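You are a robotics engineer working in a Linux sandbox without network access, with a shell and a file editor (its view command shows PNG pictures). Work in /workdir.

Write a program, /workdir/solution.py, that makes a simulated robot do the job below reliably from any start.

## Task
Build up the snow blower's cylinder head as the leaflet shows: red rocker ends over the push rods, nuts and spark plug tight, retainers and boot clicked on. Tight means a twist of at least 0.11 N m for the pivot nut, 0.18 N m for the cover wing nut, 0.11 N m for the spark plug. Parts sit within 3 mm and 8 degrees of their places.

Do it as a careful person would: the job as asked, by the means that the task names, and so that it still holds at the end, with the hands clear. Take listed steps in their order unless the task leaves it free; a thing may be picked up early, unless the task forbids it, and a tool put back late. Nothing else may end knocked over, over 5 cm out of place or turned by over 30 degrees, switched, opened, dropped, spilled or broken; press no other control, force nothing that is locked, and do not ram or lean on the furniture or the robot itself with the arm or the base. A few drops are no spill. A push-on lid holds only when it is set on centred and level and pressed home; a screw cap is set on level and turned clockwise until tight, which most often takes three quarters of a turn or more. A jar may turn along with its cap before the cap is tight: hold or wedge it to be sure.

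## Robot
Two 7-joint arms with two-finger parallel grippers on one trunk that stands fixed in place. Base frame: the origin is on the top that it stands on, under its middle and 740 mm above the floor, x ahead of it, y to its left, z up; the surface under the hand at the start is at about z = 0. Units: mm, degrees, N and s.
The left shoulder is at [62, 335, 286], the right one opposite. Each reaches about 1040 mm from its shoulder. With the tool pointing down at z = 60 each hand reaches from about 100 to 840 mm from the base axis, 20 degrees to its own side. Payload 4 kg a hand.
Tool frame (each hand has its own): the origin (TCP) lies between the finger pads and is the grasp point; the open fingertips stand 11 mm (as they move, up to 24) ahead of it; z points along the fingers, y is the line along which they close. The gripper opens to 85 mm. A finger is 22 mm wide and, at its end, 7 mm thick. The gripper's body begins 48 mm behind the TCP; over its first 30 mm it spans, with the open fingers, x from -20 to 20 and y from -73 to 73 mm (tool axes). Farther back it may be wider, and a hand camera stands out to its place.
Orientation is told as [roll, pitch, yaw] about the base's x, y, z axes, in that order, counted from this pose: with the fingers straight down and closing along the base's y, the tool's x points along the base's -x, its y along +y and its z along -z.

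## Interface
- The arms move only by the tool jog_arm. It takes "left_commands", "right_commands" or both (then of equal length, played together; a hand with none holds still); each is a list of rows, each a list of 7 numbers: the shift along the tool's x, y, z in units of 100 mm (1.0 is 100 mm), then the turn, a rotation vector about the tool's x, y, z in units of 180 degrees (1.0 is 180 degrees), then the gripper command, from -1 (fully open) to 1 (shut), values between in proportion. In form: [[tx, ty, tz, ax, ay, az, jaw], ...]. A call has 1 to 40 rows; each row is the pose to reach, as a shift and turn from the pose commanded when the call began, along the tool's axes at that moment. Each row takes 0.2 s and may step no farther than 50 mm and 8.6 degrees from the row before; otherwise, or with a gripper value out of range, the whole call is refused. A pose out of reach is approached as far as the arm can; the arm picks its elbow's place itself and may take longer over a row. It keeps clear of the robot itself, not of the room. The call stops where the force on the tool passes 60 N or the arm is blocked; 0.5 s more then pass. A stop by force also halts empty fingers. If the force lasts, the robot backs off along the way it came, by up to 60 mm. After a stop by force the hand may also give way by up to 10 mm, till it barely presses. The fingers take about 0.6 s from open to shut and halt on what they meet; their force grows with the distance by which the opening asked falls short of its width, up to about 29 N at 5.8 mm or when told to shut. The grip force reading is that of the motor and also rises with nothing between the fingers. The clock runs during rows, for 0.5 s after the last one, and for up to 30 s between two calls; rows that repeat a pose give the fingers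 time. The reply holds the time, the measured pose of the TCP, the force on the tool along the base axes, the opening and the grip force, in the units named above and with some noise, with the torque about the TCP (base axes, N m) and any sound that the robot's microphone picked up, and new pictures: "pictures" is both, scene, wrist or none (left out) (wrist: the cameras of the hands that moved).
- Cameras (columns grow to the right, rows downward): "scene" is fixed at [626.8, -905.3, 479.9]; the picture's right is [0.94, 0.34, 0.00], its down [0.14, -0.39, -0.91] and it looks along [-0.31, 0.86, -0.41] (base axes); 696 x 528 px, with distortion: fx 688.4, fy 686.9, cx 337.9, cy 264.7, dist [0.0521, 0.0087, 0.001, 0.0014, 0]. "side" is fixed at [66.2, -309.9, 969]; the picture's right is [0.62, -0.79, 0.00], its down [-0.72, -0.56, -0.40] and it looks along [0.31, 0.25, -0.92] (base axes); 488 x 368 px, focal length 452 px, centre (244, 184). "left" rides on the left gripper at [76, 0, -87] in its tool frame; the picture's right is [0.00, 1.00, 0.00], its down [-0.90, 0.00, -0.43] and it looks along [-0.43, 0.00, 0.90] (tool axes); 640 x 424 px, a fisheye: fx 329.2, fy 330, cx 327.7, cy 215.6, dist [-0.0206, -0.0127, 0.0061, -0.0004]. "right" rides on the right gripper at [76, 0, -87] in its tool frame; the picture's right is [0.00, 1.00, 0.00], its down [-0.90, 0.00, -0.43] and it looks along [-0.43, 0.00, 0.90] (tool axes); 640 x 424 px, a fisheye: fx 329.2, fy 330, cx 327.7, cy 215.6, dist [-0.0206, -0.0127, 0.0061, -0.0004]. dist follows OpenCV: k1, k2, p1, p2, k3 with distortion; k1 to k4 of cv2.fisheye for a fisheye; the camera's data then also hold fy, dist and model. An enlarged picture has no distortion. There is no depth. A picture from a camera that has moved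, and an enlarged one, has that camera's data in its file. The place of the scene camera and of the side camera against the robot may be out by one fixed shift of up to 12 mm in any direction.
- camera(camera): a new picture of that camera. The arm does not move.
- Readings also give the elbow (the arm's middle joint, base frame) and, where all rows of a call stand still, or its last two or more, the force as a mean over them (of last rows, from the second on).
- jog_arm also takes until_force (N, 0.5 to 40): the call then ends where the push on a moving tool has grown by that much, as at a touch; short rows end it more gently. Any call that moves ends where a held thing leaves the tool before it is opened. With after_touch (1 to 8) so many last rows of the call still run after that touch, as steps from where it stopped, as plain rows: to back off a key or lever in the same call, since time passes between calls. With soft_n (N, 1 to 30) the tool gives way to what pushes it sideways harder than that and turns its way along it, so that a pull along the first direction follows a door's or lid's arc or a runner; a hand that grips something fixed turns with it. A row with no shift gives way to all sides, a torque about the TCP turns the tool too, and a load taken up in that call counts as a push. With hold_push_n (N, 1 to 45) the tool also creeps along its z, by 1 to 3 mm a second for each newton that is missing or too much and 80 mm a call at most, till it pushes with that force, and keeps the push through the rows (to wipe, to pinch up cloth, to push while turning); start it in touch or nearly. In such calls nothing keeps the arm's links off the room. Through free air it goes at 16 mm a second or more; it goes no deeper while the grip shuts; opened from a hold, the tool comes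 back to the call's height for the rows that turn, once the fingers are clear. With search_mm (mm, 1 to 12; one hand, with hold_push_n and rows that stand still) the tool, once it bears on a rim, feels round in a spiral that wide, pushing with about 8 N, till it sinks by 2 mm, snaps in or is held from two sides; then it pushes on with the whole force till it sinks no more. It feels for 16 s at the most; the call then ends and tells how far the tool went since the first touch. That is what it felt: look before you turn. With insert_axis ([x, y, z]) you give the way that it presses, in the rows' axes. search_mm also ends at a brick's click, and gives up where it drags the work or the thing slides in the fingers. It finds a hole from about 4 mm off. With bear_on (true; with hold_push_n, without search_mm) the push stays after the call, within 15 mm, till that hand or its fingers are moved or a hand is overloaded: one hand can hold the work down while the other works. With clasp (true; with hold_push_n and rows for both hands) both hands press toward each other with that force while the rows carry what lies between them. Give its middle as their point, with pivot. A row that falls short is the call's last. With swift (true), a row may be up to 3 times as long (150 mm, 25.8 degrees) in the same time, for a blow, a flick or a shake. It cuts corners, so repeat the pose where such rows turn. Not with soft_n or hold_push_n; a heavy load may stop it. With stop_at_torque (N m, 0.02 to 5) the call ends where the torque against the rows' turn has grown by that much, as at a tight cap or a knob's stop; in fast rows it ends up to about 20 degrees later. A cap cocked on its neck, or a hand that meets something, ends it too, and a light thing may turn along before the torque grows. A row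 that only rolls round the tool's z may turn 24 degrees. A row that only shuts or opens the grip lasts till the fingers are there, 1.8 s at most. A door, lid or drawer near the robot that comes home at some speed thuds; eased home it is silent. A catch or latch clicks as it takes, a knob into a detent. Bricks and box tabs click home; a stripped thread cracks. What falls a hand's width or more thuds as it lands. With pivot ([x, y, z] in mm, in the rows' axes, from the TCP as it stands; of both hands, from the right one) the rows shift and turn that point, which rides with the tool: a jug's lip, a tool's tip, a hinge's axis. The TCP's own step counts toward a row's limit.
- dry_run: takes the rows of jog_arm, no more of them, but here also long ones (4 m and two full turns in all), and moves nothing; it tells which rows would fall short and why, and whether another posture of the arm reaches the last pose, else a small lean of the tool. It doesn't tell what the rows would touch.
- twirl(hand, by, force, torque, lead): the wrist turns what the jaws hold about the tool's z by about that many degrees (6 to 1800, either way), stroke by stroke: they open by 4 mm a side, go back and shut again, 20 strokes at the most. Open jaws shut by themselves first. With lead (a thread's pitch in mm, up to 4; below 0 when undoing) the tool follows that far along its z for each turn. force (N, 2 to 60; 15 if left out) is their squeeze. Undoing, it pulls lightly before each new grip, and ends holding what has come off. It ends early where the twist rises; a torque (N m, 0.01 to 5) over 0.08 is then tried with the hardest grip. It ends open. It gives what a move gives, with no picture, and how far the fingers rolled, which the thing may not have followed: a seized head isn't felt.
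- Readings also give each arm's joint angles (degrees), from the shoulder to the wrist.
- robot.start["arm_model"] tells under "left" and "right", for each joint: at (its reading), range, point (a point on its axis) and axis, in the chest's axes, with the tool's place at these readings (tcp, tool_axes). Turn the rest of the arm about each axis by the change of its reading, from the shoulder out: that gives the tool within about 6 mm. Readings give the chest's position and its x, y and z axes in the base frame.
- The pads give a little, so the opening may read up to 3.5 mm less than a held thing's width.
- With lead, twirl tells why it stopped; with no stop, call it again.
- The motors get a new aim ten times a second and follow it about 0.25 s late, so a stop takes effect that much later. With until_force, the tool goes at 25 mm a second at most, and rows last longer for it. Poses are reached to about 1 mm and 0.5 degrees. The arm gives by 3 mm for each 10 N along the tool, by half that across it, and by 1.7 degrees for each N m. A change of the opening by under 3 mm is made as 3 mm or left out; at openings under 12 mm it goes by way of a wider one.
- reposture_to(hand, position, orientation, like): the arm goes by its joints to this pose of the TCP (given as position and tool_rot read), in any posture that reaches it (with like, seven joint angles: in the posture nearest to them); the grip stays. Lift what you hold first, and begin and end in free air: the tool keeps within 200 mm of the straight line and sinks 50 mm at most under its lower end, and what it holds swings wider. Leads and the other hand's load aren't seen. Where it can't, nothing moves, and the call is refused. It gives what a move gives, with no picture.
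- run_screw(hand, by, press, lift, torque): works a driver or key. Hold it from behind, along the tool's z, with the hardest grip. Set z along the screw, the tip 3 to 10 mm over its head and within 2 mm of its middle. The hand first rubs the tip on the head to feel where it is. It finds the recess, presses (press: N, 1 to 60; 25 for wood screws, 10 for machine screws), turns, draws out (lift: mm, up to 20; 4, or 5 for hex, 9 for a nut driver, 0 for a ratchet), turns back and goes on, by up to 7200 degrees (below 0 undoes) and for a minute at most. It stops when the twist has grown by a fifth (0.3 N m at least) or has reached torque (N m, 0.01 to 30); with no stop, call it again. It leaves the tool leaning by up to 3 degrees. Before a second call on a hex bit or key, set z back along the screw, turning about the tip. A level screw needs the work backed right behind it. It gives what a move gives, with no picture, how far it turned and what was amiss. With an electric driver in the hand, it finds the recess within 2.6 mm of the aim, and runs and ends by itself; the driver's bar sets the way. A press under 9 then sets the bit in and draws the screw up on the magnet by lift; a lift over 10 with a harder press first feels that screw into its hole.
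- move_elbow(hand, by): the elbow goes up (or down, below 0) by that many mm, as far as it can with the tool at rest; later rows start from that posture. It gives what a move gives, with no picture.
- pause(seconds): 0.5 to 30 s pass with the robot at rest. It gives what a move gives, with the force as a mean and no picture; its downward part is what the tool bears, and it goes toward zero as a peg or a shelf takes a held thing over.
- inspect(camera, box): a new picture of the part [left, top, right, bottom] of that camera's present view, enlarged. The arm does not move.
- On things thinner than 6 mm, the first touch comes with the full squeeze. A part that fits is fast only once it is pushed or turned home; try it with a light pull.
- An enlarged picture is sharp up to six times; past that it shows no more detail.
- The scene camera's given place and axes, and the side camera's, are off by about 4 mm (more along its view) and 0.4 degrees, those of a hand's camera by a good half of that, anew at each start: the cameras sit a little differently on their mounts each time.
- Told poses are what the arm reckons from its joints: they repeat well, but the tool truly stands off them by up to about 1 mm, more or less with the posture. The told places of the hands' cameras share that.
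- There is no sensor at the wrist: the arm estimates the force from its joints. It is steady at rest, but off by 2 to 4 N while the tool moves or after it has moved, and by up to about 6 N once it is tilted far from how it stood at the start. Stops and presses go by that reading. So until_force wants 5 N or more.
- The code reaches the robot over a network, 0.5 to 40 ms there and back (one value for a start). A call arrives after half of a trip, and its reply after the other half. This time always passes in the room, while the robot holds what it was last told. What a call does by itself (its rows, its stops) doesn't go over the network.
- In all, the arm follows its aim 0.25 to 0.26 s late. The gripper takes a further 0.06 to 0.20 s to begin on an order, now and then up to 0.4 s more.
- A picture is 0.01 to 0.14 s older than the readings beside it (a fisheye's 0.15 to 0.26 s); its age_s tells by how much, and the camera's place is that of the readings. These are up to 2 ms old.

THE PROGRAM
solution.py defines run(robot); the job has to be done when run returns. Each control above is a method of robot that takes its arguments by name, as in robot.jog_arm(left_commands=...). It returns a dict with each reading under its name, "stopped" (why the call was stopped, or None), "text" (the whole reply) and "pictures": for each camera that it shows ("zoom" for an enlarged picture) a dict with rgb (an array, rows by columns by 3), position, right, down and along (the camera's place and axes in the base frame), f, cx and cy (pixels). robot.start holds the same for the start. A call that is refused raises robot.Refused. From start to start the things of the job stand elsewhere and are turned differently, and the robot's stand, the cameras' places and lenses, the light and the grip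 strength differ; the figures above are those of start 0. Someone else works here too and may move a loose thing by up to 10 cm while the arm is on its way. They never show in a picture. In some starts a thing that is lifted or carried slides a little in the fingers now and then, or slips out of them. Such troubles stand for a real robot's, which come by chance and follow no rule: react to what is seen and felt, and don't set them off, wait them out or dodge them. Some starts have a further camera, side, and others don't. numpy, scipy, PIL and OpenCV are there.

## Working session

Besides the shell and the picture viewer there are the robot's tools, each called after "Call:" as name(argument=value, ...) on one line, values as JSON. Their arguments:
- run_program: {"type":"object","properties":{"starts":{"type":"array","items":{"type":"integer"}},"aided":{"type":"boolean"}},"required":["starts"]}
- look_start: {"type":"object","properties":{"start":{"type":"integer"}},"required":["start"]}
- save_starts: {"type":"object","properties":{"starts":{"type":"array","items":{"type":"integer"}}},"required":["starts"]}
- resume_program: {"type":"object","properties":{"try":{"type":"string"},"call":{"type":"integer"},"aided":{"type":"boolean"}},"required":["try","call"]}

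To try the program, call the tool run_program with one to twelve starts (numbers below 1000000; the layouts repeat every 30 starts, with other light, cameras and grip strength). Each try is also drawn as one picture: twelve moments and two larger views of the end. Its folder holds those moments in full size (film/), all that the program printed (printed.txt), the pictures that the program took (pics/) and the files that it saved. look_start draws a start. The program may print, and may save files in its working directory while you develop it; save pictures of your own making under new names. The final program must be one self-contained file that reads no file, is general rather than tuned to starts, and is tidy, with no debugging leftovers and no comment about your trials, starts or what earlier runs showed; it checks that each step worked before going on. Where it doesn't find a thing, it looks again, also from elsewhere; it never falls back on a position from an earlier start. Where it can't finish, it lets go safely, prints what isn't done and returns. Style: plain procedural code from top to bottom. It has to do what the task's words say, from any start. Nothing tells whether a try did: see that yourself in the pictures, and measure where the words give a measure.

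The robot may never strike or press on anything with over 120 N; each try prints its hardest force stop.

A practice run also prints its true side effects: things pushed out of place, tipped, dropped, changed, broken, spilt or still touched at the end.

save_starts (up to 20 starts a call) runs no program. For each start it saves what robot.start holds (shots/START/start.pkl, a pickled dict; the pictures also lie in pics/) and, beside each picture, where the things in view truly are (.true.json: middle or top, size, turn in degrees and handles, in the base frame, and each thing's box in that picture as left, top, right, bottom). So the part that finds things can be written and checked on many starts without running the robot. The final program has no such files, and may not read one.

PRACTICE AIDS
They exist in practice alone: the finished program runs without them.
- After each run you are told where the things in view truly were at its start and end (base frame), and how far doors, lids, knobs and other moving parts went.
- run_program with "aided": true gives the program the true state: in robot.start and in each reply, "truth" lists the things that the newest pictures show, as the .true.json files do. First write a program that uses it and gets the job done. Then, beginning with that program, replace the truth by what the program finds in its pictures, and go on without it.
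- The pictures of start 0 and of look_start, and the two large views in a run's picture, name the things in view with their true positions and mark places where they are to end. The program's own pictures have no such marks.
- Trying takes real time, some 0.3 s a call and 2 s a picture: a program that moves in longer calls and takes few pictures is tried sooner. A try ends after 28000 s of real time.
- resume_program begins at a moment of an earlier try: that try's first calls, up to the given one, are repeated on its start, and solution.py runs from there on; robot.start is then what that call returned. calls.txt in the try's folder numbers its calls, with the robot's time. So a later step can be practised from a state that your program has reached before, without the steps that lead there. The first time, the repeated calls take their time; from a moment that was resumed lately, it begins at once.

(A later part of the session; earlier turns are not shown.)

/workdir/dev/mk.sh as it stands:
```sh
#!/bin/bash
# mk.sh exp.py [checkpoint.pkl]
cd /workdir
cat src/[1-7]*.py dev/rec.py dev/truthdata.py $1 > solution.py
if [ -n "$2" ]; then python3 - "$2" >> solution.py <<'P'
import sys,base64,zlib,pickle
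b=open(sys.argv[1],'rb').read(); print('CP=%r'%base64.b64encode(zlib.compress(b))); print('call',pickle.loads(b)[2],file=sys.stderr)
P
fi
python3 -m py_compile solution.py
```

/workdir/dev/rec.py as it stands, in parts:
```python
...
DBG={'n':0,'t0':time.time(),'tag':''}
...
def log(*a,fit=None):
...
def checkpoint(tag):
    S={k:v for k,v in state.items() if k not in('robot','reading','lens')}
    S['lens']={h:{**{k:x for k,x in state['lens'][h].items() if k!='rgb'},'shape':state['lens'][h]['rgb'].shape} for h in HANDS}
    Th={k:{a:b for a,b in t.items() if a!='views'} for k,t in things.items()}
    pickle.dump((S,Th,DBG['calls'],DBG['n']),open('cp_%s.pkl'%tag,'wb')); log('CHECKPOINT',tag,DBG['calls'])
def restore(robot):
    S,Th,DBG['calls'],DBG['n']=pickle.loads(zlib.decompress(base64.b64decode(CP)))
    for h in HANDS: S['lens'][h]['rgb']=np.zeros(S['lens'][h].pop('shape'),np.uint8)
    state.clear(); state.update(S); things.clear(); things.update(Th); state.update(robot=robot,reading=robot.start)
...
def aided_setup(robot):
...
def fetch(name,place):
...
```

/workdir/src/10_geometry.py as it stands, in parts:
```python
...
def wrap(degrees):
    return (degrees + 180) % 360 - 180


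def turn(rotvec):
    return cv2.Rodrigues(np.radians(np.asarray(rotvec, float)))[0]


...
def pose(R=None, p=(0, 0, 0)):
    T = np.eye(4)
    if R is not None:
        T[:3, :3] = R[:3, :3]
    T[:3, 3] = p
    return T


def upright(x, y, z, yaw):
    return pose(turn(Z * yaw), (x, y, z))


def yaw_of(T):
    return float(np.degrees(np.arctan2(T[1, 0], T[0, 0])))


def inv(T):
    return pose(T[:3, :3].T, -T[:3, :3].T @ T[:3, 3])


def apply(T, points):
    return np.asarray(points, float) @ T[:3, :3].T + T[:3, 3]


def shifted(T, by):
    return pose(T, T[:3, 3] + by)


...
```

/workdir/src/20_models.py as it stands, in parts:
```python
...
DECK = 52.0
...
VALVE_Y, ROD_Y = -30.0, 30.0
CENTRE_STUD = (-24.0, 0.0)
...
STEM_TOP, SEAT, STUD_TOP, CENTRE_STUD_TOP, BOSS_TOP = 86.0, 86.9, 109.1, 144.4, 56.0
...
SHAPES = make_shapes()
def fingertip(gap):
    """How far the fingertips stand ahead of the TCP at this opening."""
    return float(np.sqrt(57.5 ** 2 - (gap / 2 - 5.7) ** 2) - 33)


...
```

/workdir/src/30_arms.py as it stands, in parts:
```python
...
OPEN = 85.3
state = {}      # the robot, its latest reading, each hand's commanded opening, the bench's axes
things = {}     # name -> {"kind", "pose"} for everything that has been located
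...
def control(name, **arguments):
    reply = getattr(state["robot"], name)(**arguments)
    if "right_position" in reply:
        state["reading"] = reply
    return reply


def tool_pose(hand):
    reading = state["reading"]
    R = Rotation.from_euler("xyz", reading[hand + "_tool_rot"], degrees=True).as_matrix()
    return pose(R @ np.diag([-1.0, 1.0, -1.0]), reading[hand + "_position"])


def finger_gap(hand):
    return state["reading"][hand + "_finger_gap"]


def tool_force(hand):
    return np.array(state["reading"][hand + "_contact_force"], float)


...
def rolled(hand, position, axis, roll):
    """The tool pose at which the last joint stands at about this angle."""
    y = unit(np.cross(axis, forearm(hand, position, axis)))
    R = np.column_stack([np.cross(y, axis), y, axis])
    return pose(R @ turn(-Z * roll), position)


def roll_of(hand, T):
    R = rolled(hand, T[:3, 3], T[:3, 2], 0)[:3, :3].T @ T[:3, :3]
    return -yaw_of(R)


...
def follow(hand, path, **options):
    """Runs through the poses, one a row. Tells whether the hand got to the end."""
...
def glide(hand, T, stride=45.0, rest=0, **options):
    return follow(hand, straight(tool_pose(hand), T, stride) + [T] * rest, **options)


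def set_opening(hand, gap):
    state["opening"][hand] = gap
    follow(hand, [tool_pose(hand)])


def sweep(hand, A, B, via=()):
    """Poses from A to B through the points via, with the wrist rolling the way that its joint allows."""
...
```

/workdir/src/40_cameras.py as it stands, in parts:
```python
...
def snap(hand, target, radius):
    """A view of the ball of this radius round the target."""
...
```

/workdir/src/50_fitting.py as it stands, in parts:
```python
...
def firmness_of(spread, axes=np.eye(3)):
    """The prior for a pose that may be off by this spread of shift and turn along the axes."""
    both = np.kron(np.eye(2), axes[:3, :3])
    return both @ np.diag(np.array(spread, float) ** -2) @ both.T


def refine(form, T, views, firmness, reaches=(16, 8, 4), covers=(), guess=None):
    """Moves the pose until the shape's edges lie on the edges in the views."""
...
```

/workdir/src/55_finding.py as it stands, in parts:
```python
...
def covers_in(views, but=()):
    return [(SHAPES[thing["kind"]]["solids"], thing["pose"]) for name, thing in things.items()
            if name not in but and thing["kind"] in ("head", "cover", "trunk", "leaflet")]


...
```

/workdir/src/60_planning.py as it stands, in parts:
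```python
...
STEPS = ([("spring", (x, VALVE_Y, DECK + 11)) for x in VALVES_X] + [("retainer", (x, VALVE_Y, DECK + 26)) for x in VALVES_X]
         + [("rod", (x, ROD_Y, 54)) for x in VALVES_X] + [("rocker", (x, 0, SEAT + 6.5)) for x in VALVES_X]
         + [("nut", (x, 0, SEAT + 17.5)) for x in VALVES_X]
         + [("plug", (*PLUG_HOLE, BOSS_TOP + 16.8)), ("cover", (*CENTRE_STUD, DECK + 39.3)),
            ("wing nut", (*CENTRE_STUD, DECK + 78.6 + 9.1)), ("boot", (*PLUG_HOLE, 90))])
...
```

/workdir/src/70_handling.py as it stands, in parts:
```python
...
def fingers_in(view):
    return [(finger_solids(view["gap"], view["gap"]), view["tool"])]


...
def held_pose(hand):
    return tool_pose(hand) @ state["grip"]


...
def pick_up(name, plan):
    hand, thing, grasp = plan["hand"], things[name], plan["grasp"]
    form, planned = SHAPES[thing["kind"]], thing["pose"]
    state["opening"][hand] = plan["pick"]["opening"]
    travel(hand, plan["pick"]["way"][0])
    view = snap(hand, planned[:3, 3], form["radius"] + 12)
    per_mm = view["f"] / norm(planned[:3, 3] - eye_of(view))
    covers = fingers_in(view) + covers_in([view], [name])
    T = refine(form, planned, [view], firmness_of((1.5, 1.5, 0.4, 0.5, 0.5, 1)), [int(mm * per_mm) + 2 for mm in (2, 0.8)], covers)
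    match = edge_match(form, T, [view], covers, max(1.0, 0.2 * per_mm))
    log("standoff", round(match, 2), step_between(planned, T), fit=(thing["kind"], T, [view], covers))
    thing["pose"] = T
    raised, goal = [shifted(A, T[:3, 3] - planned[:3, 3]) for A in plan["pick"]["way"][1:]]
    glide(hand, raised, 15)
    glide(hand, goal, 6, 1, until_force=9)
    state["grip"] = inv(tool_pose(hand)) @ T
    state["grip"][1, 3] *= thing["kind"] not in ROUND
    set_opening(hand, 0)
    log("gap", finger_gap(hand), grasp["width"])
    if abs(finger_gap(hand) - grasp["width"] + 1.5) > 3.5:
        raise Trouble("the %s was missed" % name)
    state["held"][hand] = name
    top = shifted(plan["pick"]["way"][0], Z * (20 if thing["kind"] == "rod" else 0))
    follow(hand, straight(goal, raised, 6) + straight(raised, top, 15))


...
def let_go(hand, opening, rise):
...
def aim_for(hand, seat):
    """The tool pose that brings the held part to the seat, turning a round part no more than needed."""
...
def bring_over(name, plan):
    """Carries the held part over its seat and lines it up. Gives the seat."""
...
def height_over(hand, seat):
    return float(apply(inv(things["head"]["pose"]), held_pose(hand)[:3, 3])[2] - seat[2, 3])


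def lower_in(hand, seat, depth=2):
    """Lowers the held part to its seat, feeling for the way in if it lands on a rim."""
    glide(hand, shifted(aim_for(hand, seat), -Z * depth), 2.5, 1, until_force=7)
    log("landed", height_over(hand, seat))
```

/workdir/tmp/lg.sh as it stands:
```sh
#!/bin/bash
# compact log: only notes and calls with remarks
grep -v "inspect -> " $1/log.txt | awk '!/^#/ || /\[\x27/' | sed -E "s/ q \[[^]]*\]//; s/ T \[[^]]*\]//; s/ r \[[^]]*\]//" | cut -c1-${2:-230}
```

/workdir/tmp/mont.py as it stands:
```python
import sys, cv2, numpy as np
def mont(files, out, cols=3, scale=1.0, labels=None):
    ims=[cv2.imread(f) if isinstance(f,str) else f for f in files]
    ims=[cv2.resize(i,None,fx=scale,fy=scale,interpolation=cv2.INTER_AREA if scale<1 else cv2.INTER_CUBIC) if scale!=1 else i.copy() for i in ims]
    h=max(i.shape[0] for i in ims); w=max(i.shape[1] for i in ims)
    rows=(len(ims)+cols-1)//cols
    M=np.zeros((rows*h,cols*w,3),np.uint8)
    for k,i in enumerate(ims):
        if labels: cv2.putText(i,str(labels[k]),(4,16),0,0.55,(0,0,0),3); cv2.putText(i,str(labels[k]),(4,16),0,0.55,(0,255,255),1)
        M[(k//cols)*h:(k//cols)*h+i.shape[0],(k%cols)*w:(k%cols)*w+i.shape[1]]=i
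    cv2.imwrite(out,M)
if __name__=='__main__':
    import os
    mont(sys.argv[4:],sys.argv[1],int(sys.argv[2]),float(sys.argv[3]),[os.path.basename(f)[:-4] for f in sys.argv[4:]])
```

View /workdir/tmp/m.png

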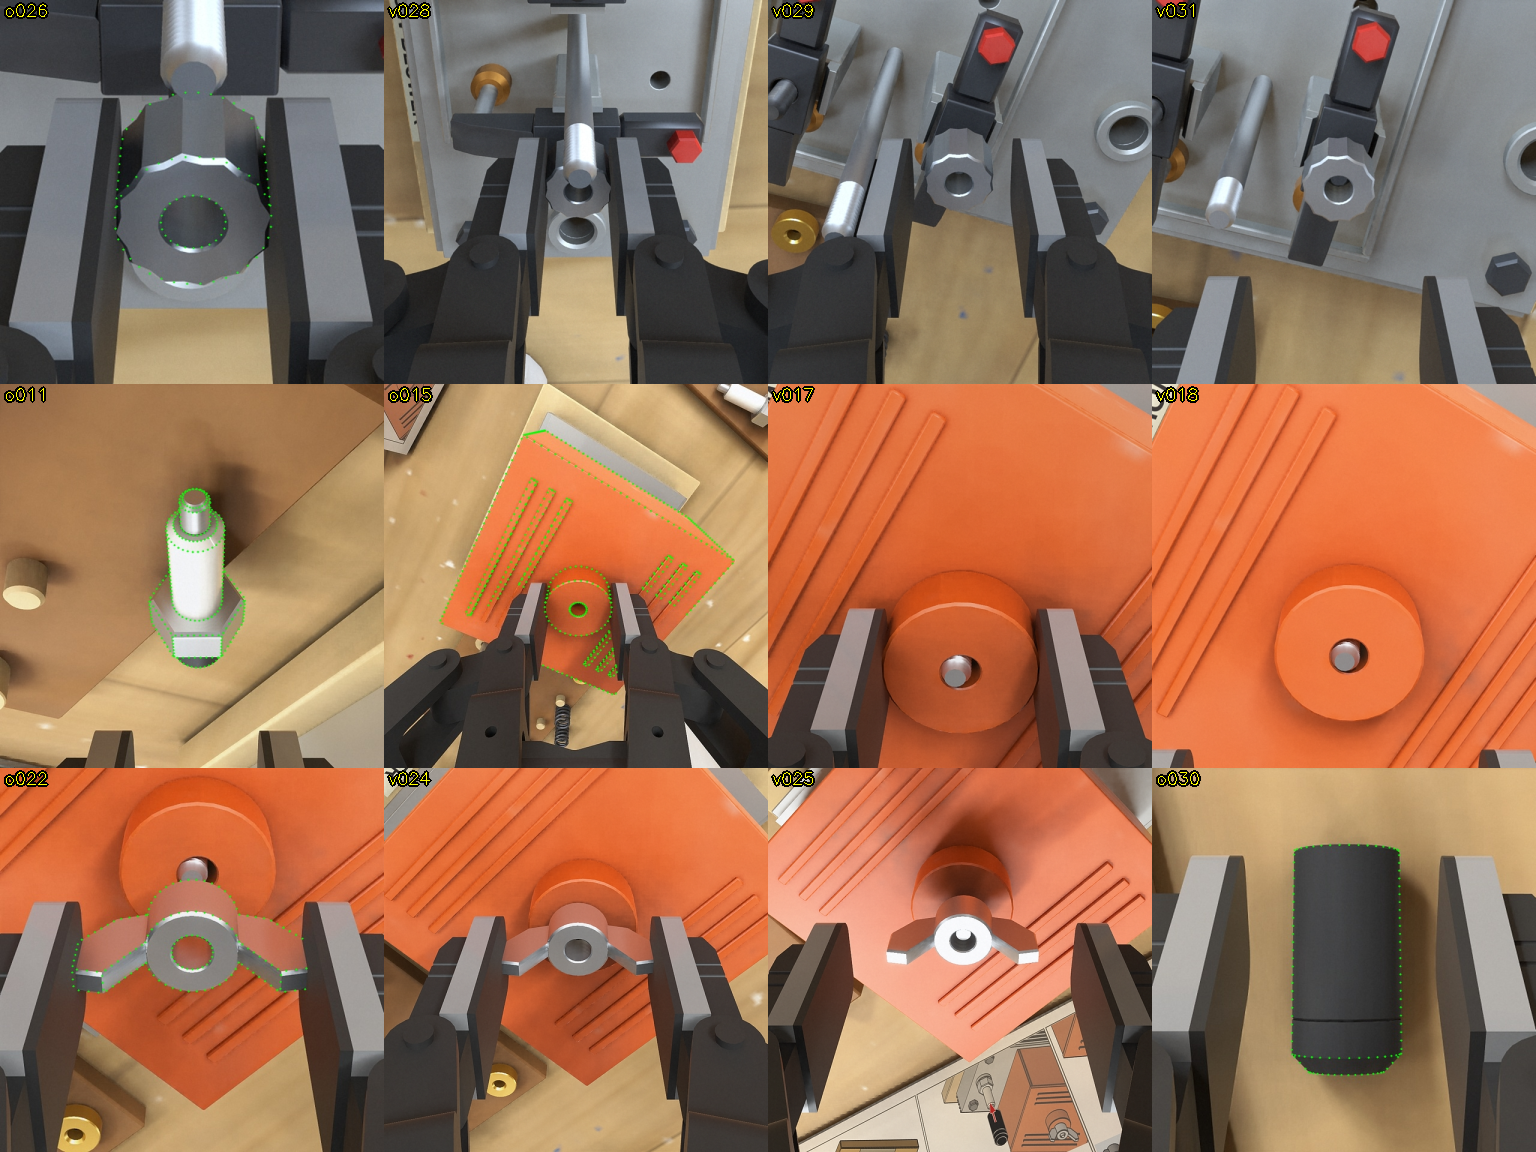

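```bash
cd /workdir && grep -E "^#(88|90|92|94) " runs/012_start16/log.txt | cut -c1-260; cat > dev/x4.py <<'E'
def roll_rows(h,degs,gaps):
    return control('jog_arm',**{h+'_commands':[[0,0,0,0,0,d/180,1-2*g/OPEN] for d,g in zip(degs,gaps)]})
def run(robot):
    restore(robot); h='right'; name='nut 1'; seat=pose(None,STEPS[8][1])
    T0=tool_pose(h); Hd=things['head']['pose']
    set_opening(h,21)
    for dz in (0,2.5):
        for s in (1,-1):
            A=shifted(T0,Z*dz); glide(h,A,5,1)
            follow(h,[A@upright(0,0,0,s*d) for d in range(3,63,3)],until_force=5)
            log('LIMIT',dz,s,yaw_of(inv(A)@tool_pose(h)),apply(inv(Hd),apply(tool_pose(h),(0,0,fingertip(21)))),apply(inv(tool_pose(h))@Hd,(-24,0,140)))
            glide(h,A,5,1)
    glide(h,T0@upright(0,0,0,-20),5,1)
    for i in range(40):
        r=roll_rows(h,[0,20,40,40,40],[0]*5); t=r[h+'_torque'][2]; g=finger_gap(h); F=tool_force(h)
        if i%8==7: snap(h,apply(Hd,(0,0,108)),30)
        r=roll_rows(h,[0,-20,-40],[21]*3); log('STROKE',i,t,r[h+'_torque'][2],g,F)
        if i%4==3: glide(h,T0@upright(0,0,0,-20),5)
    glide(h,shifted(T0,Z*50))
E
dev/mk.sh dev/x4.py runs/012_start16/cp_landed_nut1.pkl
```

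```text
#88 jog_arm right {'right_commands': 9, 'until_force': 7} t 187.4 p [284.1, -210.8, 130.0] r [0.7, 0.3, -137.0] F [0.2, -0.1, -0.8] T [0.08, 0.02, 0.14] g 16.8 32.8 q [37, 10, 10, 136, -2, 34, 17] ['stopped in row 6 (right hand): TOUCH']
#90 twirl right {'by': 360, 'lead': 1.25, 'force': 15, 'torque': 0.25} t 200.8 p [281.9, -210.2, 129.2] r [0.3, 0.6, 152.2] F [-3.1, 1.6, -0.3] T [0.02, -0.03, 0.1] g 25.7 0.0 q [47, 10, 21, 136, -6, 34, -50] ['fingers rolled: 61.0', 'strokes: 3', 'stopped: th
#92 twirl right {'by': 1800, 'lead': 1.25, 'force': 15, 'torque': 0.25} t 212.0 p [280.2, -210.4, 129.8] r [0.4, 0.8, 148.2] F [-3.9, 0.5, 0.6] T [-0.03, 0.05, -0.07] g 25.7 0.1 q [48, 10, 22, 136, -5, 34, -54] ['fingers rolled: 2.0', 'strokes: 2', 'stopped: t
#94 jog_arm right {'right_commands': 1} t 213.8 p [279.9, -210.6, 129.7] r [0.5, 0.8, 148.3] F [-1.2, 0.3, -0.1] T [-0.01, 0.0, -0.09] g 28.4 0.0 q [48, 10, 22, 136, -5, 34, -54] call 89
```

Call:
resume_program(try="012_start16", call=89, aided=true)

```text
start 16: the program ran to its end; ended at 371 s after 110 calls; force stops 0; side effects: none; picture: runs/013_start16/film.png
truly, at the start (base frame, mm): cylinder head middle [284.0, -211.0, 72.0], turned -137.0 degrees; valve spring middle [135.0, -70.0, 11.0], turned -115.0 degrees; push rod middle [187.0, 110.0, 45.0], turned -45.0 degrees; rocker arm middle [244.0, 85.0, 19.0], turned 46.0 degrees; valve spring middle [177.0, -52.0, 23.0], turned -45.0 degrees; push rod middle [301.0, -4.0, 45.0], turned -45.0 degrees; rocker arm middle [239.0, 10.0, 19.0], turned -45.0 degrees; valve cover middle [559.0, -342.0, 52.0], turned 138.0 degrees; spring retainer middle [101.0, 23.0, 16.0], turned -45.0 degrees; pivot nut middle [181.0, 146.0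, 7.0], turned 36.0 degrees; spring retainer middle [233.0, -89.0, 16.0], turned -177.0 degrees; pivot nut middle [328.0, -17.0, 7.0], turned -82.0 degrees; cover wing nut middle [480.0, -303.0, 21.0], turned -151.0 degrees; spark plug middle [503.0, -258.0, 22.0], turned -90.0 degrees; plug boot middle [477.0, -420.0, 10.0], turned 179.0 degrees; parts board middle [541.0, -329.0, 12.0], turned -45.0 degrees
truly, at the end (base frame, mm): cylinder head middle [284.0, -211.0, 72.0], turned -137.0 degrees; valve spring middle [135.0, -70.0, 11.0], turned -115.0 degrees; push rod middle [187.0, 110.0, 45.0], turned -45.0 degrees; rocker arm middle [285.0, -211.0, 93.0], turned -137.0 degrees; valve spring middle [177.0, -52.0, 23.0], turned -45.0 degrees; push rod middle [301.0, -4.0, 45.0], turned -45.0 degrees; rocker arm middle [320.0, -178.0, 93.0], turned -137.0 degrees; valve cover middle [559.0, -342.0, 52.0], turned 138.0 degrees; spring retainer middle [101.0, 23.0, 16.0], turned -45.0 degrees; pivot nut middle [284.0, -211.0, 105.0], turned 168.0 degrees; spring retainer middle [233.0, -89.0, 16.0], turned -177.0 degrees; pivot nut middle [328.0, -17.0, 7.0], turned -82.0 degrees; cover wing nut middle [480.0, -303.0, 21.0], turned -151.0 degrees; spark plug middle [503.0, -258.0, 22.0], turned -90.0 degrees; plug boot middle [477.0, -420.0, 10.0], turned 179.0 degrees; parts board middle [202.0, 11.0, 16.0], turned -45.0 degrees
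```

```bash
cd /workdir && tmp/lg.sh runs/013_start16 200; cd runs/013_start16;  python3 ../../tmp/mont.py ../../tmp/m.png 5 0.5 v*.png
```

```text
LIMIT 0 1 60.29804945452099 [ -0.13   1.18 104.89] [ 10.96 -21.31 -10.77]
LIMIT 0 -1 -59.802611029716104 [  0.01   0.04 104.39] [ 11.87  21.16 -11.13]
LIMIT 2.5 1 59.79885129003117 [ -0.16   0.34 107.39] [ 12.13 -20.48  -8.34]
LIMIT 2.5 -1 -60.204707340610916 [ -0.05   0.63 107.39] [12.11 20.76 -8.25]
STROKE 0 0.1 -0.02 16.8 [ 0.4  0.6 -1. ]
STROKE 1 0.01 -0.1 16.8 [ 0.4  0.9 -2. ]
STROKE 2 0.02 -0.06 17.2 [ 1.   1.3 -1. ]
STROKE 3 -0.13 -0.05 16.8 [ 0.6  0.  -0.5]
STROKE 4 -0.14 0.06 16.8 [ 0.4  1.  -1.1]
STROKE 5 -0.05 0.11 17.2 [ 1.2  1.1 -0.9]
STROKE 6 0.12 -0.07 16.8 [ 2.4  1.1 -0.8]
STROKE 7 -0.16 -0.09 16.8 [ 0.1  0.5 -0.7]
STROKE 8 0.11 0.02 17.2 [ 1.4  0.4 -1.6]
STROKE 9 0.09 0.05 16.8 [ 0.3 -0.3 -1.4]
STROKE 10 -0.03 0.01 16.8 [ 1.5  0.6 -2.2]
STROKE 11 -0.02 0.01 17.2 [-0.2  0.8 -0.6]
STROKE 12 0.14 -0.02 16.8 [ 0.2  1.8 -1.2]
STROKE 13 -0.12 -0.08 16.8 [ 0.9  1.6 -1. ]
STROKE 14 -0.08 0.05 17.2 [ 0.8  1.4 -0.2]
STROKE 15 0.08 0.04 16.8 [0.5 0.3 1.4]
STROKE 16 0.03 0.0 16.8 [-0.2  0.7 -0.3]
STROKE 17 0.1 -0.03 17.2 [ 0.9  0.7 -1.9]
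STROKE 18 0.05 0.09 16.8 [ 0.5  0.5 -1.7]
STROKE 19 -0.07 -0.07 16.8 [ 0.7  0.9 -1.5]
STROKE 20 -0.06 0.01 17.2 [ 0.9  1.  -4.6]
STROKE 21 0.14 -0.05 16.8 [ 0.6  0.8 -2. ]
STROKE 22 0.07 0.05 16.8 [ 0.8  0.9 -0.8]
STROKE 23 -0.06 -0.21 17.2 [ 0.2  1.  -1.2]
STROKE 24 -0.09 -0.02 16.8 [-2.7  2.1 -1.3]
STROKE 25 -0.11 -0.01 16.8 [-0.3  0.8 -1.8]
STROKE 26 -0.09 -0.18 17.2 [-0.5  3.8 -1.8]
STROKE 27 0.03 0.07 16.8 [ 0.4  3.8 -2.1]
STROKE 28 -0.01 0.06 16.8 [-0.2  0.4 -1. ]
STROKE 29 0.04 -0.12 17.2 [ 0.2  0.4 -1.6]
STROKE 30 -0.01 -0.04 17.2 [ 0.5  0.5 -1.7]
STROKE 31 0.07 0.06 16.8 [ 2.3  0.5 -1.1]
STROKE 32 0.07 0.02 17.2 [ 1.5  0.6 -1.5]
STROKE 33 -0.1 0.03 17.2 [ 0.8 -1.2 -1.6]
STROKE 34 0.03 0.15 16.8 [ 4.1  0.3 -4. ]
STROKE 35 0.06 -0.1 17.2 [ 2.2  0.3 -1.6]
STROKE 36 0.2 0.04 17.2 [ 0.2  1.2 -0.6]
STROKE 37 -0.2 0.04 16.5 [ 0.   0.3 -1.6]
STROKE 38 -0.1 0.01 17.2 [-0.5 -0.2 -1.4]
STROKE 39 -0.16 0.1 17.2 [ 0.5  1.3 -0.7]
```

View /workdir/tmp/m.png

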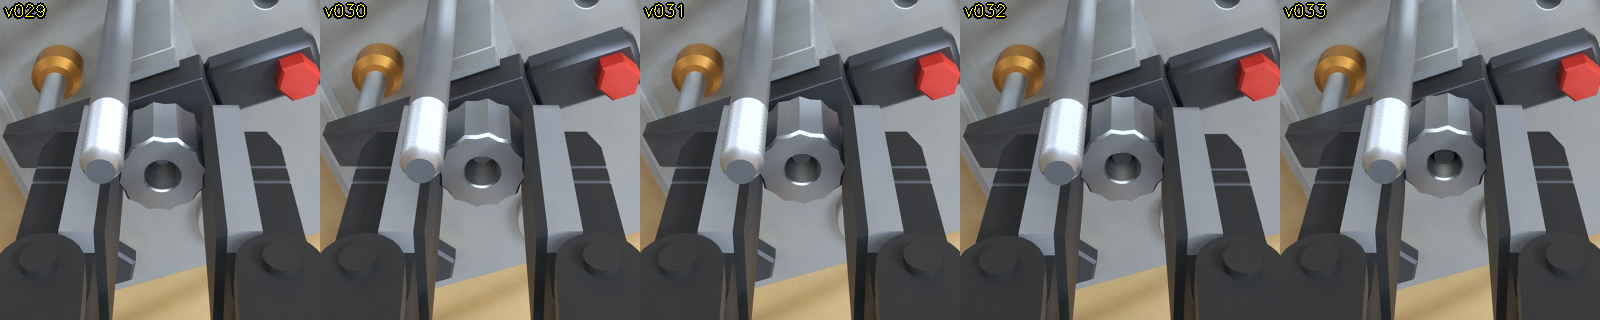

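```bash
cd /workdir && tail -3 runs/013_start16/calls.txt; cat > dev/x5.py <<'E'
def roll_rows(h,degs,gaps,**kw):
    return control('jog_arm',**{h+'_commands':[[0,0,0,0,0,d/180,1-2*g/OPEN] for d,g in zip(degs,gaps)]},**kw)
def run(robot):
    restore(robot); h='right'; name='nut 1'; seat=pose(None,STEPS[8][1])
    Hd=things['head']['pose']; T0=tool_pose(h)@upright(0,0,0,20); state['opening'][h]=22
    log(apply(inv(T0)@Hd,(-24,0,140)),apply(inv(T0)@Hd,(0,0,104)))
    for i in range(7):
        glide(h,T0@upright(0,0,0,-40),5); 
        r=control('twirl',hand=h,by=80,torque=0.15,force=15)
        snap(h,apply(Hd,(0,0,108)),30)
    ts=[]
    for i in range(16):
        glide(h,T0@upright(0,0,0,-40),5)
        r=roll_rows(h,[0,20,40,60,80,80,80],[0]*7,**({'stop_at_torque':0.12} if i<6 else {})); ts.append(r[h+'_torque'][2]); log('STROKE',i,ts[-1],finger_gap(h),yaw_of(inv(T0)@tool_pose(h)))
        set_opening(h,22)
    log(np.mean(ts),np.std(ts))
    glide(h,T0@upright(0,0,0,40),5);snap(h,apply(Hd,(0,0,108)),30)
    glide(h,shifted(T0,Z*50))
E
dev/mk.sh dev/x5.py runs/012_start16/cp_landed_nut1.pkl
```

```text
197 369.4 s jog_arm
198 370.1 s jog_arm
199 371.3 s jog_armcall 89
```

Call:
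resume_program(try="013_start16", call=198, aided=true)

```text
start 16: the program ran to its end; ended at 520 s after 72 calls; force stops 0; side effects: none; picture: runs/014_start16/film.png
truly, at the start (base frame, mm): cylinder head middle [284.0, -211.0, 72.0], turned -137.0 degrees; valve spring middle [135.0, -70.0, 11.0], turned -115.0 degrees; push rod middle [187.0, 110.0, 45.0], turned -45.0 degrees; rocker arm middle [244.0, 85.0, 19.0], turned 46.0 degrees; valve spring middle [177.0, -52.0, 23.0], turned -45.0 degrees; push rod middle [301.0, -4.0, 45.0], turned -45.0 degrees; rocker arm middle [239.0, 10.0, 19.0], turned -45.0 degrees; valve cover middle [559.0, -342.0, 52.0], turned 138.0 degrees; spring retainer middle [101.0, 23.0, 16.0], turned -45.0 degrees; pivot nut middle [181.0, 146.0, 7.0], turned 36.0 degrees; spring retainer middle [233.0, -89.0, 16.0], turned -177.0 degrees; pivot nut middle [328.0, -17.0, 7.0], turned -82.0 degrees; cover wing nut middle [480.0, -303.0, 21.0], turned -151.0 degrees; spark plug middle [503.0, -258.0, 22.0], turned -90.0 degrees; plug boot middle [477.0, -420.0, 10.0], turned 179.0 degrees; parts board middle [541.0, -329.0, 12.0], turned -45.0 degrees
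truly, at the end (base frame, mm): cylinder head middle [284.0, -211.0, 72.0], turned -137.0 degrees; valve spring middle [135.0, -70.0, 11.0], turned -115.0 degrees; push rod middle [187.0, 110.0, 45.0], turned -45.0 degrees; rocker arm middle [284.0, -211.0, 93.0], turned -139.0 degrees; valve spring middle [177.0, -52.0, 23.0], turned -45.0 degrees; push rod middle [301.0, -4.0, 45.0], turned -45.0 degrees; rocker arm middle [320.0, -178.0, 93.0], turned -137.0 degrees; valve cover middle [559.0, -342.0, 52.0], turned 138.0 degrees; spring retainer middle [101.0, 23.0, 16.0], turned -45.0 degrees; pivot nut middle [284.0, -211.0, 104.0], turned -64.0 degrees; spring retainer middle [233.0, -89.0, 16.0], turned -177.0 degrees; pivot nut middle [328.0, -17.0, 7.0], turned -82.0 degrees; cover wing nut middle [480.0, -303.0, 21.0], turned -151.0 degrees; spark plug middle [503.0, -258.0, 22.0], turned -90.0 degrees; plug boot middle [477.0, -420.0, 10.0], turned 179.0 degrees; parts board middle [202.0, 11.0, 16.0], turned -45.0 degrees
```

```bash
cd /workdir && grep -E "twirl|STROKE|^\[|^-?0|heard|stopped" runs/014_start16/log.txt | sed -E "s/ q \[[^]]*\]//; s/ p \[[^]]*\]//" | cut -c1-300; cd runs/014_start16;  python3 ../../tmp/mont.py ../../tmp/m.png 4 0.5 v*.png
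```

```text
[ 23.5    0.38 -10.45] [-0.59 -0.06 25.49]
#91 twirl right {'by': 80, 'torque': 0.15, 'force': 15} t 378.5 r [0.4, 0.5, -177.2] F [0.7, -0.1, -0.8] T [-0.06, -0.03, 0.12] g 26.1 0.1 ['fingers rolled: 80.0', 'strokes: 2']
#94 twirl right {'by': 80, 'torque': 0.15, 'force': 15} t 388.1 r [0.3, 0.5, -177.1] F [-0.6, 0.3, -2.8] T [-0.1, -0.04, 0.16] g 26.1 0.0 ['fingers rolled: 80.0', 'strokes: 2']
#97 twirl right {'by': 80, 'torque': 0.15, 'force': 15} t 398.0 r [0.4, 0.9, -177.3] F [1.0, 1.1, -1.5] T [-0.18, 0.0, -0.09] g 26.1 0.0 ['fingers rolled: 80.0', 'strokes: 2']
#100 twirl right {'by': 80, 'torque': 0.15, 'force': 15} t 407.6 r [0.3, 0.5, -177.0] F [-0.2, 0.3, -0.9] T [-0.14, -0.03, 0.0] g 26.1 0.0 ['fingers rolled: 80.0', 'strokes: 2']
#103 twirl right {'by': 80, 'torque': 0.15, 'force': 15} t 417.2 r [0.5, 0.6, -177.1] F [0.9, -0.2, -1.5] T [0.12, 0.17, -0.06] g 26.1 0.1 ['fingers rolled: 80.0', 'strokes: 2']
#106 twirl right {'by': 80, 'torque': 0.15, 'force': 15} t 427.0 r [0.3, 0.7, -177.3] F [0.3, 1.7, -0.9] T [-0.4, 0.04, 0.05] g 25.7 0.0 ['fingers rolled: 80.0', 'strokes: 2']
#109 twirl right {'by': 80, 'torque': 0.15, 'force': 15} t 436.6 r [0.5, 1.0, -176.8] F [-0.9, 0.5, -1.7] T [-0.31, -0.19, -0.02] g 26.1 0.1 ['fingers rolled: 80.0', 'strokes: 2']
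#112 jog_arm right {'right_commands': 7, 'stop_at_torque': 0.12} t 440.9 r [0.3, 0.0, -123.2] F [-1.0, -0.7, -1.3] T [0.11, -0.18, -0.09] g 16.8 32.5 ['stopped in row 4 (right hand): the torque grew by the amount asked; the commanded pose is now the measured one']
STROKE 0 -0.09 16.8 -13.900590121220448
#115 jog_arm right {'right_commands': 7, 'stop_at_torque': 0.12} t 444.4 r [0.9, -0.5, -98.3] F [0.8, 0.5, -1.1] T [-0.18, -0.1, -0.11] g 16.5 32.4 ['stopped in row 2 (right hand): the torque grew by the amount asked; the commanded pose is now the measured one']
STROKE 1 -0.11 16.5 -38.80490484960872
#118 jog_arm right {'right_commands': 7, 'stop_at_torque': 0.12} t 447.2 r [0.9, 0.0, -99.0] F [0.4, 0.0, -1.0] T [-0.03, 0.09, -0.04] g 16.8 32.7 ['stopped in row 2 (right hand): the torque grew by the amount asked; the commanded pose is now the measured one']
STROKE 2 -0.04 16.8 -38.09835072912104
#121 jog_arm right {'right_commands': 7, 'stop_at_torque': 0.12} t 450.2 r [0.7, 0.0, -106.6] F [-0.1, -0.1, -1.2] T [-0.18, -0.01, 0.01] g 16.8 32.9 ['stopped in row 3 (right hand): the torque grew by the amount asked; the commanded pose is now the measured one']
STROKE 3 0.01 16.8 -30.498999260914417
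#124 jog_arm right {'right_commands': 7, 'stop_at_torque': 0.12} t 453.3 r [0.9, -0.4, -98.2] F [-0.1, 0.1, -1.1] T [-0.04, -0.07, -0.15] g 16.8 32.7 ['stopped in row 2 (right hand): the torque grew by the amount asked; the commanded pose is now the measured one']
STROKE 4 -0.15 16.8 -38.903572243772224
#127 jog_arm right {'right_commands': 7, 'stop_at_torque': 0.12} t 456.4 r [1.0, -0.4, -100.9] F [-0.3, -0.6, -0.7] T [-0.04, -0.25, 0.07] g 16.8 32.9 ['stopped in row 3 (right hand): the torque grew by the amount asked; the commanded pose is now the measured one']
STROKE 5 0.07 16.8 -36.203866842375795
STROKE 6 0.16 17.2 40.00107223907505
STROKE 7 0.11 17.2 40.00526094610753
STROKE 8 0.12 17.2 39.90387881142035
STROKE 9 0.05 17.2 40.00246846219166
STROKE 10 0.06 17.2 40.101762572448486
STROKE 11 0.14 17.2 40.40311863448915
STROKE 12 0.08 17.2 39.90317858759154
STROKE 13 0.17 17.2 39.50251813913004
STROKE 14 -0.03 17.2 39.70390709219314
STROKE 15 0.12 17.2 40.199673114378406
0.041875 0.09670953611200915
```

View /workdir/tmp/m.png

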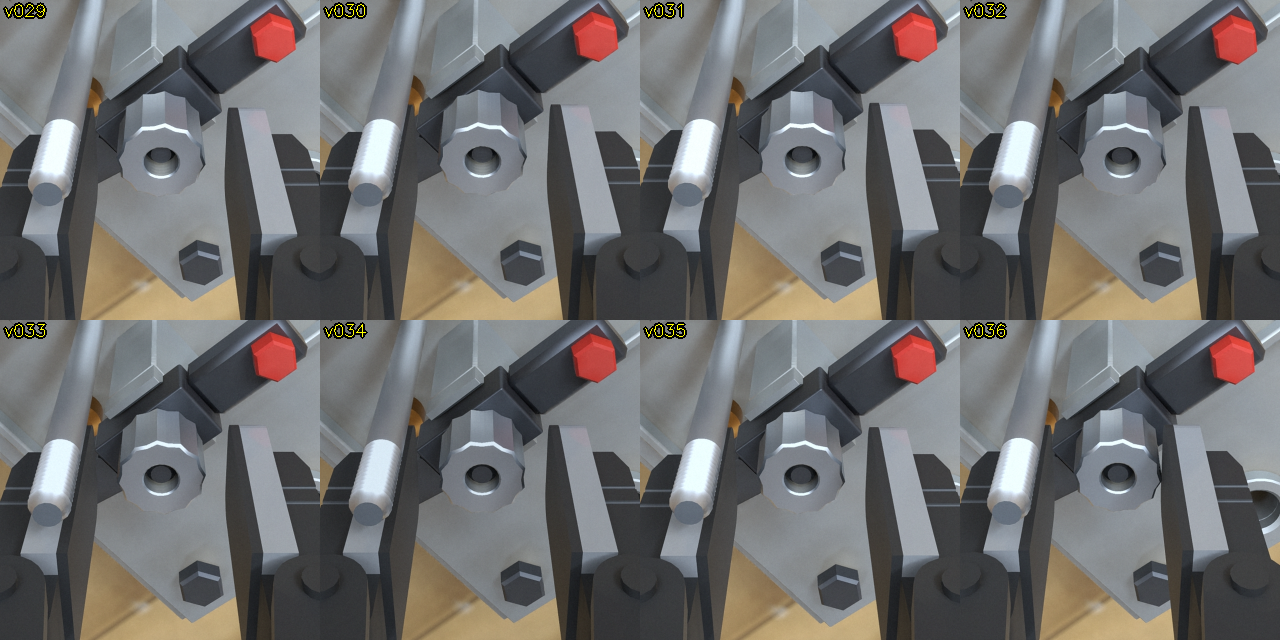

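```bash
cd /workdir && tail -3 runs/014_start16/calls.txt; cat > dev/x5.py <<'E'
def roll_rows(h,degs,gaps,**kw):
    return control('jog_arm',**{h+'_commands':[[0,0,0,0,0,d/180,1-2*g/OPEN] for d,g in zip(degs,gaps)]},**kw)
def run(robot):
    restore(robot); h='right'; name='nut 1'; seat=pose(None,STEPS[8][1])
    Hd=things['head']['pose']; T0=tool_pose(h)@upright(0,0,0,-40); state['opening'][h]=22
    for e in list(range(20,64,3))+[0,0,0]:
        glide(h,T0@upright(0,0,0,-40),5)
        r=roll_rows(h,[0,e/3,e*2/3,e],[0]*4); a=r[h+'_torque'][2]; g=finger_gap(h); y=yaw_of(inv(T0)@tool_pose(h))
        b=control('pause',seconds=1)[h+'_torque'][2]
        set_opening(h,22); c=state['reading'][h+'_torque'][2]; d=control('pause',seconds=.5)[h+'_torque'][2]
        log('STROKE',e,round(y,1),g,a,b,c,d,'diff',round(a-c,2),round(b-d,2))
    glide(h,shifted(T0,Z*50))
E
dev/mk.sh dev/x5.py runs/012_start16/cp_landed_nut1.pkl
```

```text
268 518.6 s jog_arm
269 518.7 s inspect
270 520.2 s jog_armcall 89
```

Call:
resume_program(try="014_start16", call=269, aided=true)

```text
start 16: the program ran to its end; ended at 651 s after 91 calls; force stops 0; side effects: none; picture: runs/015_start16/film.png
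truly, at the start (base frame, mm): cylinder head middle [284.0, -211.0, 72.0], turned -137.0 degrees; valve spring middle [135.0, -70.0, 11.0], turned -115.0 degrees; push rod middle [187.0, 110.0, 45.0], turned -45.0 degrees; rocker arm middle [244.0, 85.0, 19.0], turned 46.0 degrees; valve spring middle [177.0, -52.0, 23.0], turned -45.0 degrees; push rod middle [301.0, -4.0, 45.0], turned -45.0 degrees; rocker arm middle [239.0, 10.0, 19.0], turned -45.0 degrees; valve cover middle [559.0, -342.0, 52.0], turned 138.0 degrees; spring retainer middle [101.0, 23.0, 16.0], turned -45.0 degrees; pivot nut middle [181.0, 146.0, 7.0], turned 36.0 degrees; spring retainer middle [233.0, -89.0, 16.0], turned -177.0 degrees; pivot nut middle [328.0, -17.0, 7.0], turned -82.0 degrees; cover wing nut middle [480.0, -303.0, 21.0], turned -151.0 degrees; spark plug middle [503.0, -258.0, 22.0], turned -90.0 degrees; plug boot middle [477.0, -420.0, 10.0], turned 179.0 degrees; parts board middle [541.0, -329.0, 12.0], turned -45.0 degrees
truly, at the end (base frame, mm): cylinder head middle [282.0, -212.0, 72.0], turned -140.0 degrees; valve spring middle [135.0, -70.0, 11.0], turned -115.0 degrees; push rod middle [187.0, 110.0, 45.0], turned -45.0 degrees; rocker arm middle [282.0, -211.0, 93.0], turned -142.0 degrees; valve spring middle [177.0, -52.0, 23.0], turned -45.0 degrees; push rod middle [301.0, -4.0, 45.0], turned -45.0 degrees; rocker arm middle [318.0, -180.0, 93.0], turned -140.0 degrees; valve cover middle [559.0, -342.0, 52.0], turned 138.0 degrees; spring retainer middle [101.0, 23.0, 16.0], turned -45.0 degrees; pivot nut middle [282.0, -212.0, 104.0], turned -69.0 degrees; spring retainer middle [233.0, -89.0, 16.0], turned -177.0 degrees; pivot nut middle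 [328.0, -17.0, 7.0], turned -82.0 degrees; cover wing nut middle [480.0, -303.0, 21.0], turned -151.0 degrees; spark plug middle [503.0, -258.0, 22.0], turned -90.0 degrees; plug boot middle [477.0, -420.0, 10.0], turned 179.0 degrees; parts board middle [202.0, 11.0, 16.0], turned -45.0 degrees
```

```bash
cd /workdir && grep -E "twirl|STROKE|heard|stopped" runs/015_start16/log.txt | sed -E "s/ q \[[^]]*\]//; s/ p \[[^]]*\]//" | cut -c1-300; grep -E "'right_commands': 4" runs/015_start16/log.txt | awk '{print $10,$11,$12,$18,$19,$20}' | tr '\n' ';'
```

```text
STROKE 20 -20.5 17.2 0.17 0.14 -0.03 -0.03 diff 0.2 0.17
STROKE 23 -17.4 17.2 0.29 0.23 0.11 0.12 diff 0.18 0.11
STROKE 26 -14.1 17.2 0.27 0.11 0.11 0.12 diff 0.16 -0.01
STROKE 29 -11.3 17.2 -0.08 -0.23 -0.24 -0.24 diff 0.16 0.01
STROKE 32 -8.0 17.2 -0.01 -0.06 -0.16 -0.17 diff 0.15 0.11
STROKE 35 -5.3 17.2 0.07 0.04 -0.01 -0.02 diff 0.08 0.06
STROKE 38 -2.0 16.8 0.15 0.03 0.05 0.05 diff 0.1 -0.02
STROKE 41 0.5 16.8 0.09 0.01 -0.04 -0.04 diff 0.13 0.05
STROKE 44 3.7 16.5 0.16 0.1 -0.01 -0.02 diff 0.17 0.12
STROKE 47 6.8 16.8 0.2 0.13 0.0 0.0 diff 0.2 0.13
STROKE 50 9.6 16.8 0.29 0.22 0.06 0.06 diff 0.23 0.16
STROKE 53 12.8 16.8 0.24 0.16 0.02 0.04 diff 0.22 0.12
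STROKE 56 16.0 17.2 0.2 0.18 0.0 0.01 diff 0.2 0.17
STROKE 59 18.7 17.2 0.16 0.14 -0.05 -0.04 diff 0.21 0.18
STROKE 62 22.2 17.2 0.29 0.26 0.12 0.12 diff 0.17 0.14
STROKE 0 -40.3 17.2 0.11 0.13 0.15 0.15 diff -0.04 -0.02
STROKE 0 -39.7 17.2 0.11 0.11 0.1 0.1 diff 0.01 0.01
STROKE 0 -39.8 17.2 0.03 0.1 0.07 0.07 diff -0.04 0.03
-208.1, 129.4] r -0.4, -1.3] T;-209.4, 129.3] r -1.4, 0.4] T;-209.5, 128.8] r -3.0, -0.1] T;-208.6, 128.9] r -2.7, -3.1] T;-208.8, 129.8] r -3.7, -1.4] T;-208.7, 128.3] r -3.5, -3.4] T;-209.4, 129.0] r -3.9, -0.9] T;-207.4, 127.5] r -0.3, -0.8] T;-208.9, 128.7] r -4.2, -2.1] T;-208.7, 128.8] r -2.4, -1.5] T;-209.2, 129.3] r -3.1, -0.3] T;-209.1, 129.2] r -4.3, -0.5] T;-208.9, 128.9] r -5.0, -1.2] T;-209.2, 129.1] r -7.9, -1.2] T;-209.0, 128.7] r -5.3, -1.1] T;-209.0, 129.3] r -6.6, -1.0] T;-208.8, 128.9] r -5.5, -0.7] T;-208.9, 129.1] r -5.8, -1.2] T;-207.3, 128.4] r -5.1, 0.9] T;-207.4, 128.2] r 1.3, -0.7] T;-208.3, 128.0] r 2.6, -1.8] T;
```

```bash
cd /workdir && python3 - <<'E'
s=open('src/70_handling.py').read()
s=s[:s.index('def lower_in')]
s+='''def lower_in(hand, seat, rest):
    """Lowers the held part until it rests this high over its seat, feeling for the way in if it lands on a rim."""
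    glide(hand, shifted(aim_for(hand, seat), Z * (rest - 2.5)), 2.5, 1, until_force=7)
    log("landed", height_over(hand, seat))
    if height_over(hand, seat) > rest + 1.5:
        follow(hand, [tool_pose(hand)] * 3, hold_push_n=8, search_mm=3)
        log("searched", height_over(hand, seat))


def stroke(hand, T, start, end, opening, pace=24, **stop):
    """Grips, turns from one angle to another about the z axis of the pose T, and lets go. Gives the twist at the end."""
    def rolls(a, b, pace):
        return [T @ upright(0, 0, 0, roll) for roll in np.linspace(a, b, int(np.ceil(abs(b - a) / pace)) + 1)]

    now = start + wrap(yaw_of(inv(T) @ tool_pose(hand)) - start - 90) + 90
    follow(hand, rolls(now, start, 24))
    state["opening"][hand] = 0
    control("jog_arm", **{hand + "_commands": [[0, 0, 0, 0, 0, roll / 180, 1] for roll in
                                               np.linspace(0, end - start, int(np.ceil((end - start) / pace)) + 1).tolist()]}, **stop)
    loaded, gap = state["reading"][hand + "_torque"][2], finger_gap(hand)
    set_opening(hand, opening)
    log("stroke", start, end, round(yaw_of(inv(T) @ tool_pose(hand))), gap, round(loaded - state["reading"][hand + "_torque"][2], 2))
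    return loaded - state["reading"][hand + "_torque"][2]
'''
s=s.replace('''    if abs(finger_gap(hand) - grasp["width"] + 1.5) > 3.5:''','''    if not -(9 if thing["kind"] == "boot" else 4) < finger_gap(hand) - grasp["width"] < 2:''')
open('src/70_handling.py','w').write(s)
s=open('src/60_planning.py').read()
s=s.replace('(x, ROD_Y, 54)','(x, ROD_Y, 53.2)')
open('src/60_planning.py','w').write(s)
E
cat > dev/x6.py <<'E'
def over(h,x,y,z,gap,roll=0):
    p=apply(things['head']['pose'],(x,y,z+fingertip(gap))); return rolled(h,p,-Z,roll)
def zof(h,name):
    th=things[name]; v=snap(h,th['pose'][:3,3],35); cv=fingers_in(v)+covers_in([v])
    T=refine(SHAPES[th['kind']],th['pose'],[v],firmness_of((.3,.3,3,.3,.3,10)),(24,10,5),cv); th['pose']=T
    log('Z',apply(inv(things['head']['pose']),T[:3,3]),yaw_of(T),fit=(th['kind'],T,[v],cv))
def run(robot):
    aided_setup(robot); checkpoint('cal')
    for kind,place in STEPS[10:]:
      try:
        name=kind+' 1'; DBG['tag']=name
        plan=fetch(name,place); h=plan['hand']
        seat=bring_over(name,plan); checkpoint('over_'+name.replace(' ',''))
        lower_in(h,seat,{'plug':-8,'cover':0,'wing nut':-8,'boot':-8}[kind])
        snap(h,held_pose(h)[:3,3],45); checkpoint('landed_'+name.replace(' ',''))
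        if kind=='boot':
            let_go(h,28,45); zof(h,name); checkpoint('boot_on')
            top=apply(inv(things['head']['pose']),things[name]['pose'][:3,3])[2]+20
            state['opening'][h]=0; glide(h,over(h,66,0,top+5,0,roll_of(h,tool_pose(h))),10,1)
            for i in range(14):
                glide(h,shifted(tool_pose(h),-Z*2),1,2); log('PUSH',apply(inv(things['head']['pose']),apply(tool_pose(h),(0,0,fingertip(0))))[2],tool_force(h))
                if tool_force(h)[2]>28: break
            glide(h,shifted(tool_pose(h),Z*40),5); zof(h,name); break
        let_go(h,48 if kind=='wing nut' else plan['place']['opening'],14 if kind!='cover' else 40)
        if kind=='plug':
            zof(h,name); checkpoint('plug_in')
            T=over(h,66,0,BOSS_TOP+22,12); state['opening'][h]=20; follow(h,sweep(h,tool_pose(h),T)); 
            for i in range(16):
                tw=stroke(h,T,-90,90,20)
                if i%2: zof(h,name)
            checkpoint('plug_down')
            glide(h,shifted(tool_pose(h),Z*50))
        if kind=='wing nut':
            zof(h,name); checkpoint('wing_on')
            W=things[name]['pose']; T=over(h,*CENTRE_STUD,DECK+78.6+2.5,16); T=min([pose(turn(Z*(yaw_of(W)+k))@np.diag([-1.,1,-1]),T[:3,3]) for k in (0,180)],key=lambda T:abs(roll_of(h,T)+80))
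            if roll_of(h,T)>-10: log('roll',roll_of(h,T))
            sgn=1; follow(h,sweep(h,tool_pose(h),T))
            for i in range(4):
                tw=stroke(h,T,0,180,48,12,stop_at_torque=0.3); zof(h,name)
                if state['reading'] and abs(wrap(yaw_of(inv(T)@tool_pose(h))-180))>10: break
            checkpoint('wing_part')
            glide(h,shifted(tool_pose(h),Z*50))
        things[name]['seat']=inv(things['head']['pose'])@things[name]['pose']
        checkpoint('done_'+name.replace(' ',''))
      except Trouble as e:
        log('TROUBLE',e); print(e); h=state['hand']; state['held'][h]=None; set_opening(h,40); glide(h,shifted(tool_pose(h),Z*60))
    print('real',round(time.time()-DBG['t0']),'cpu',round(time.process_time()))
E
dev/mk.sh dev/x6.py; python3 - <<'E'
import sys; sys.path.insert(0,'/workdir/dev')
from off import *
T=rolled('right',np.array([400,-300,100.]),-Z,0); print(roll_of('right',T@upright(0,0,0,30)))
E
```

```text
-29.999999999999996
```

```bash
cd /workdir && sed -i 's/abs(roll_of(h,T)+80)/abs(roll_of(h,T)-75)/' dev/x6.py && dev/mk.sh dev/x6.py
```

```text
(no output)
```

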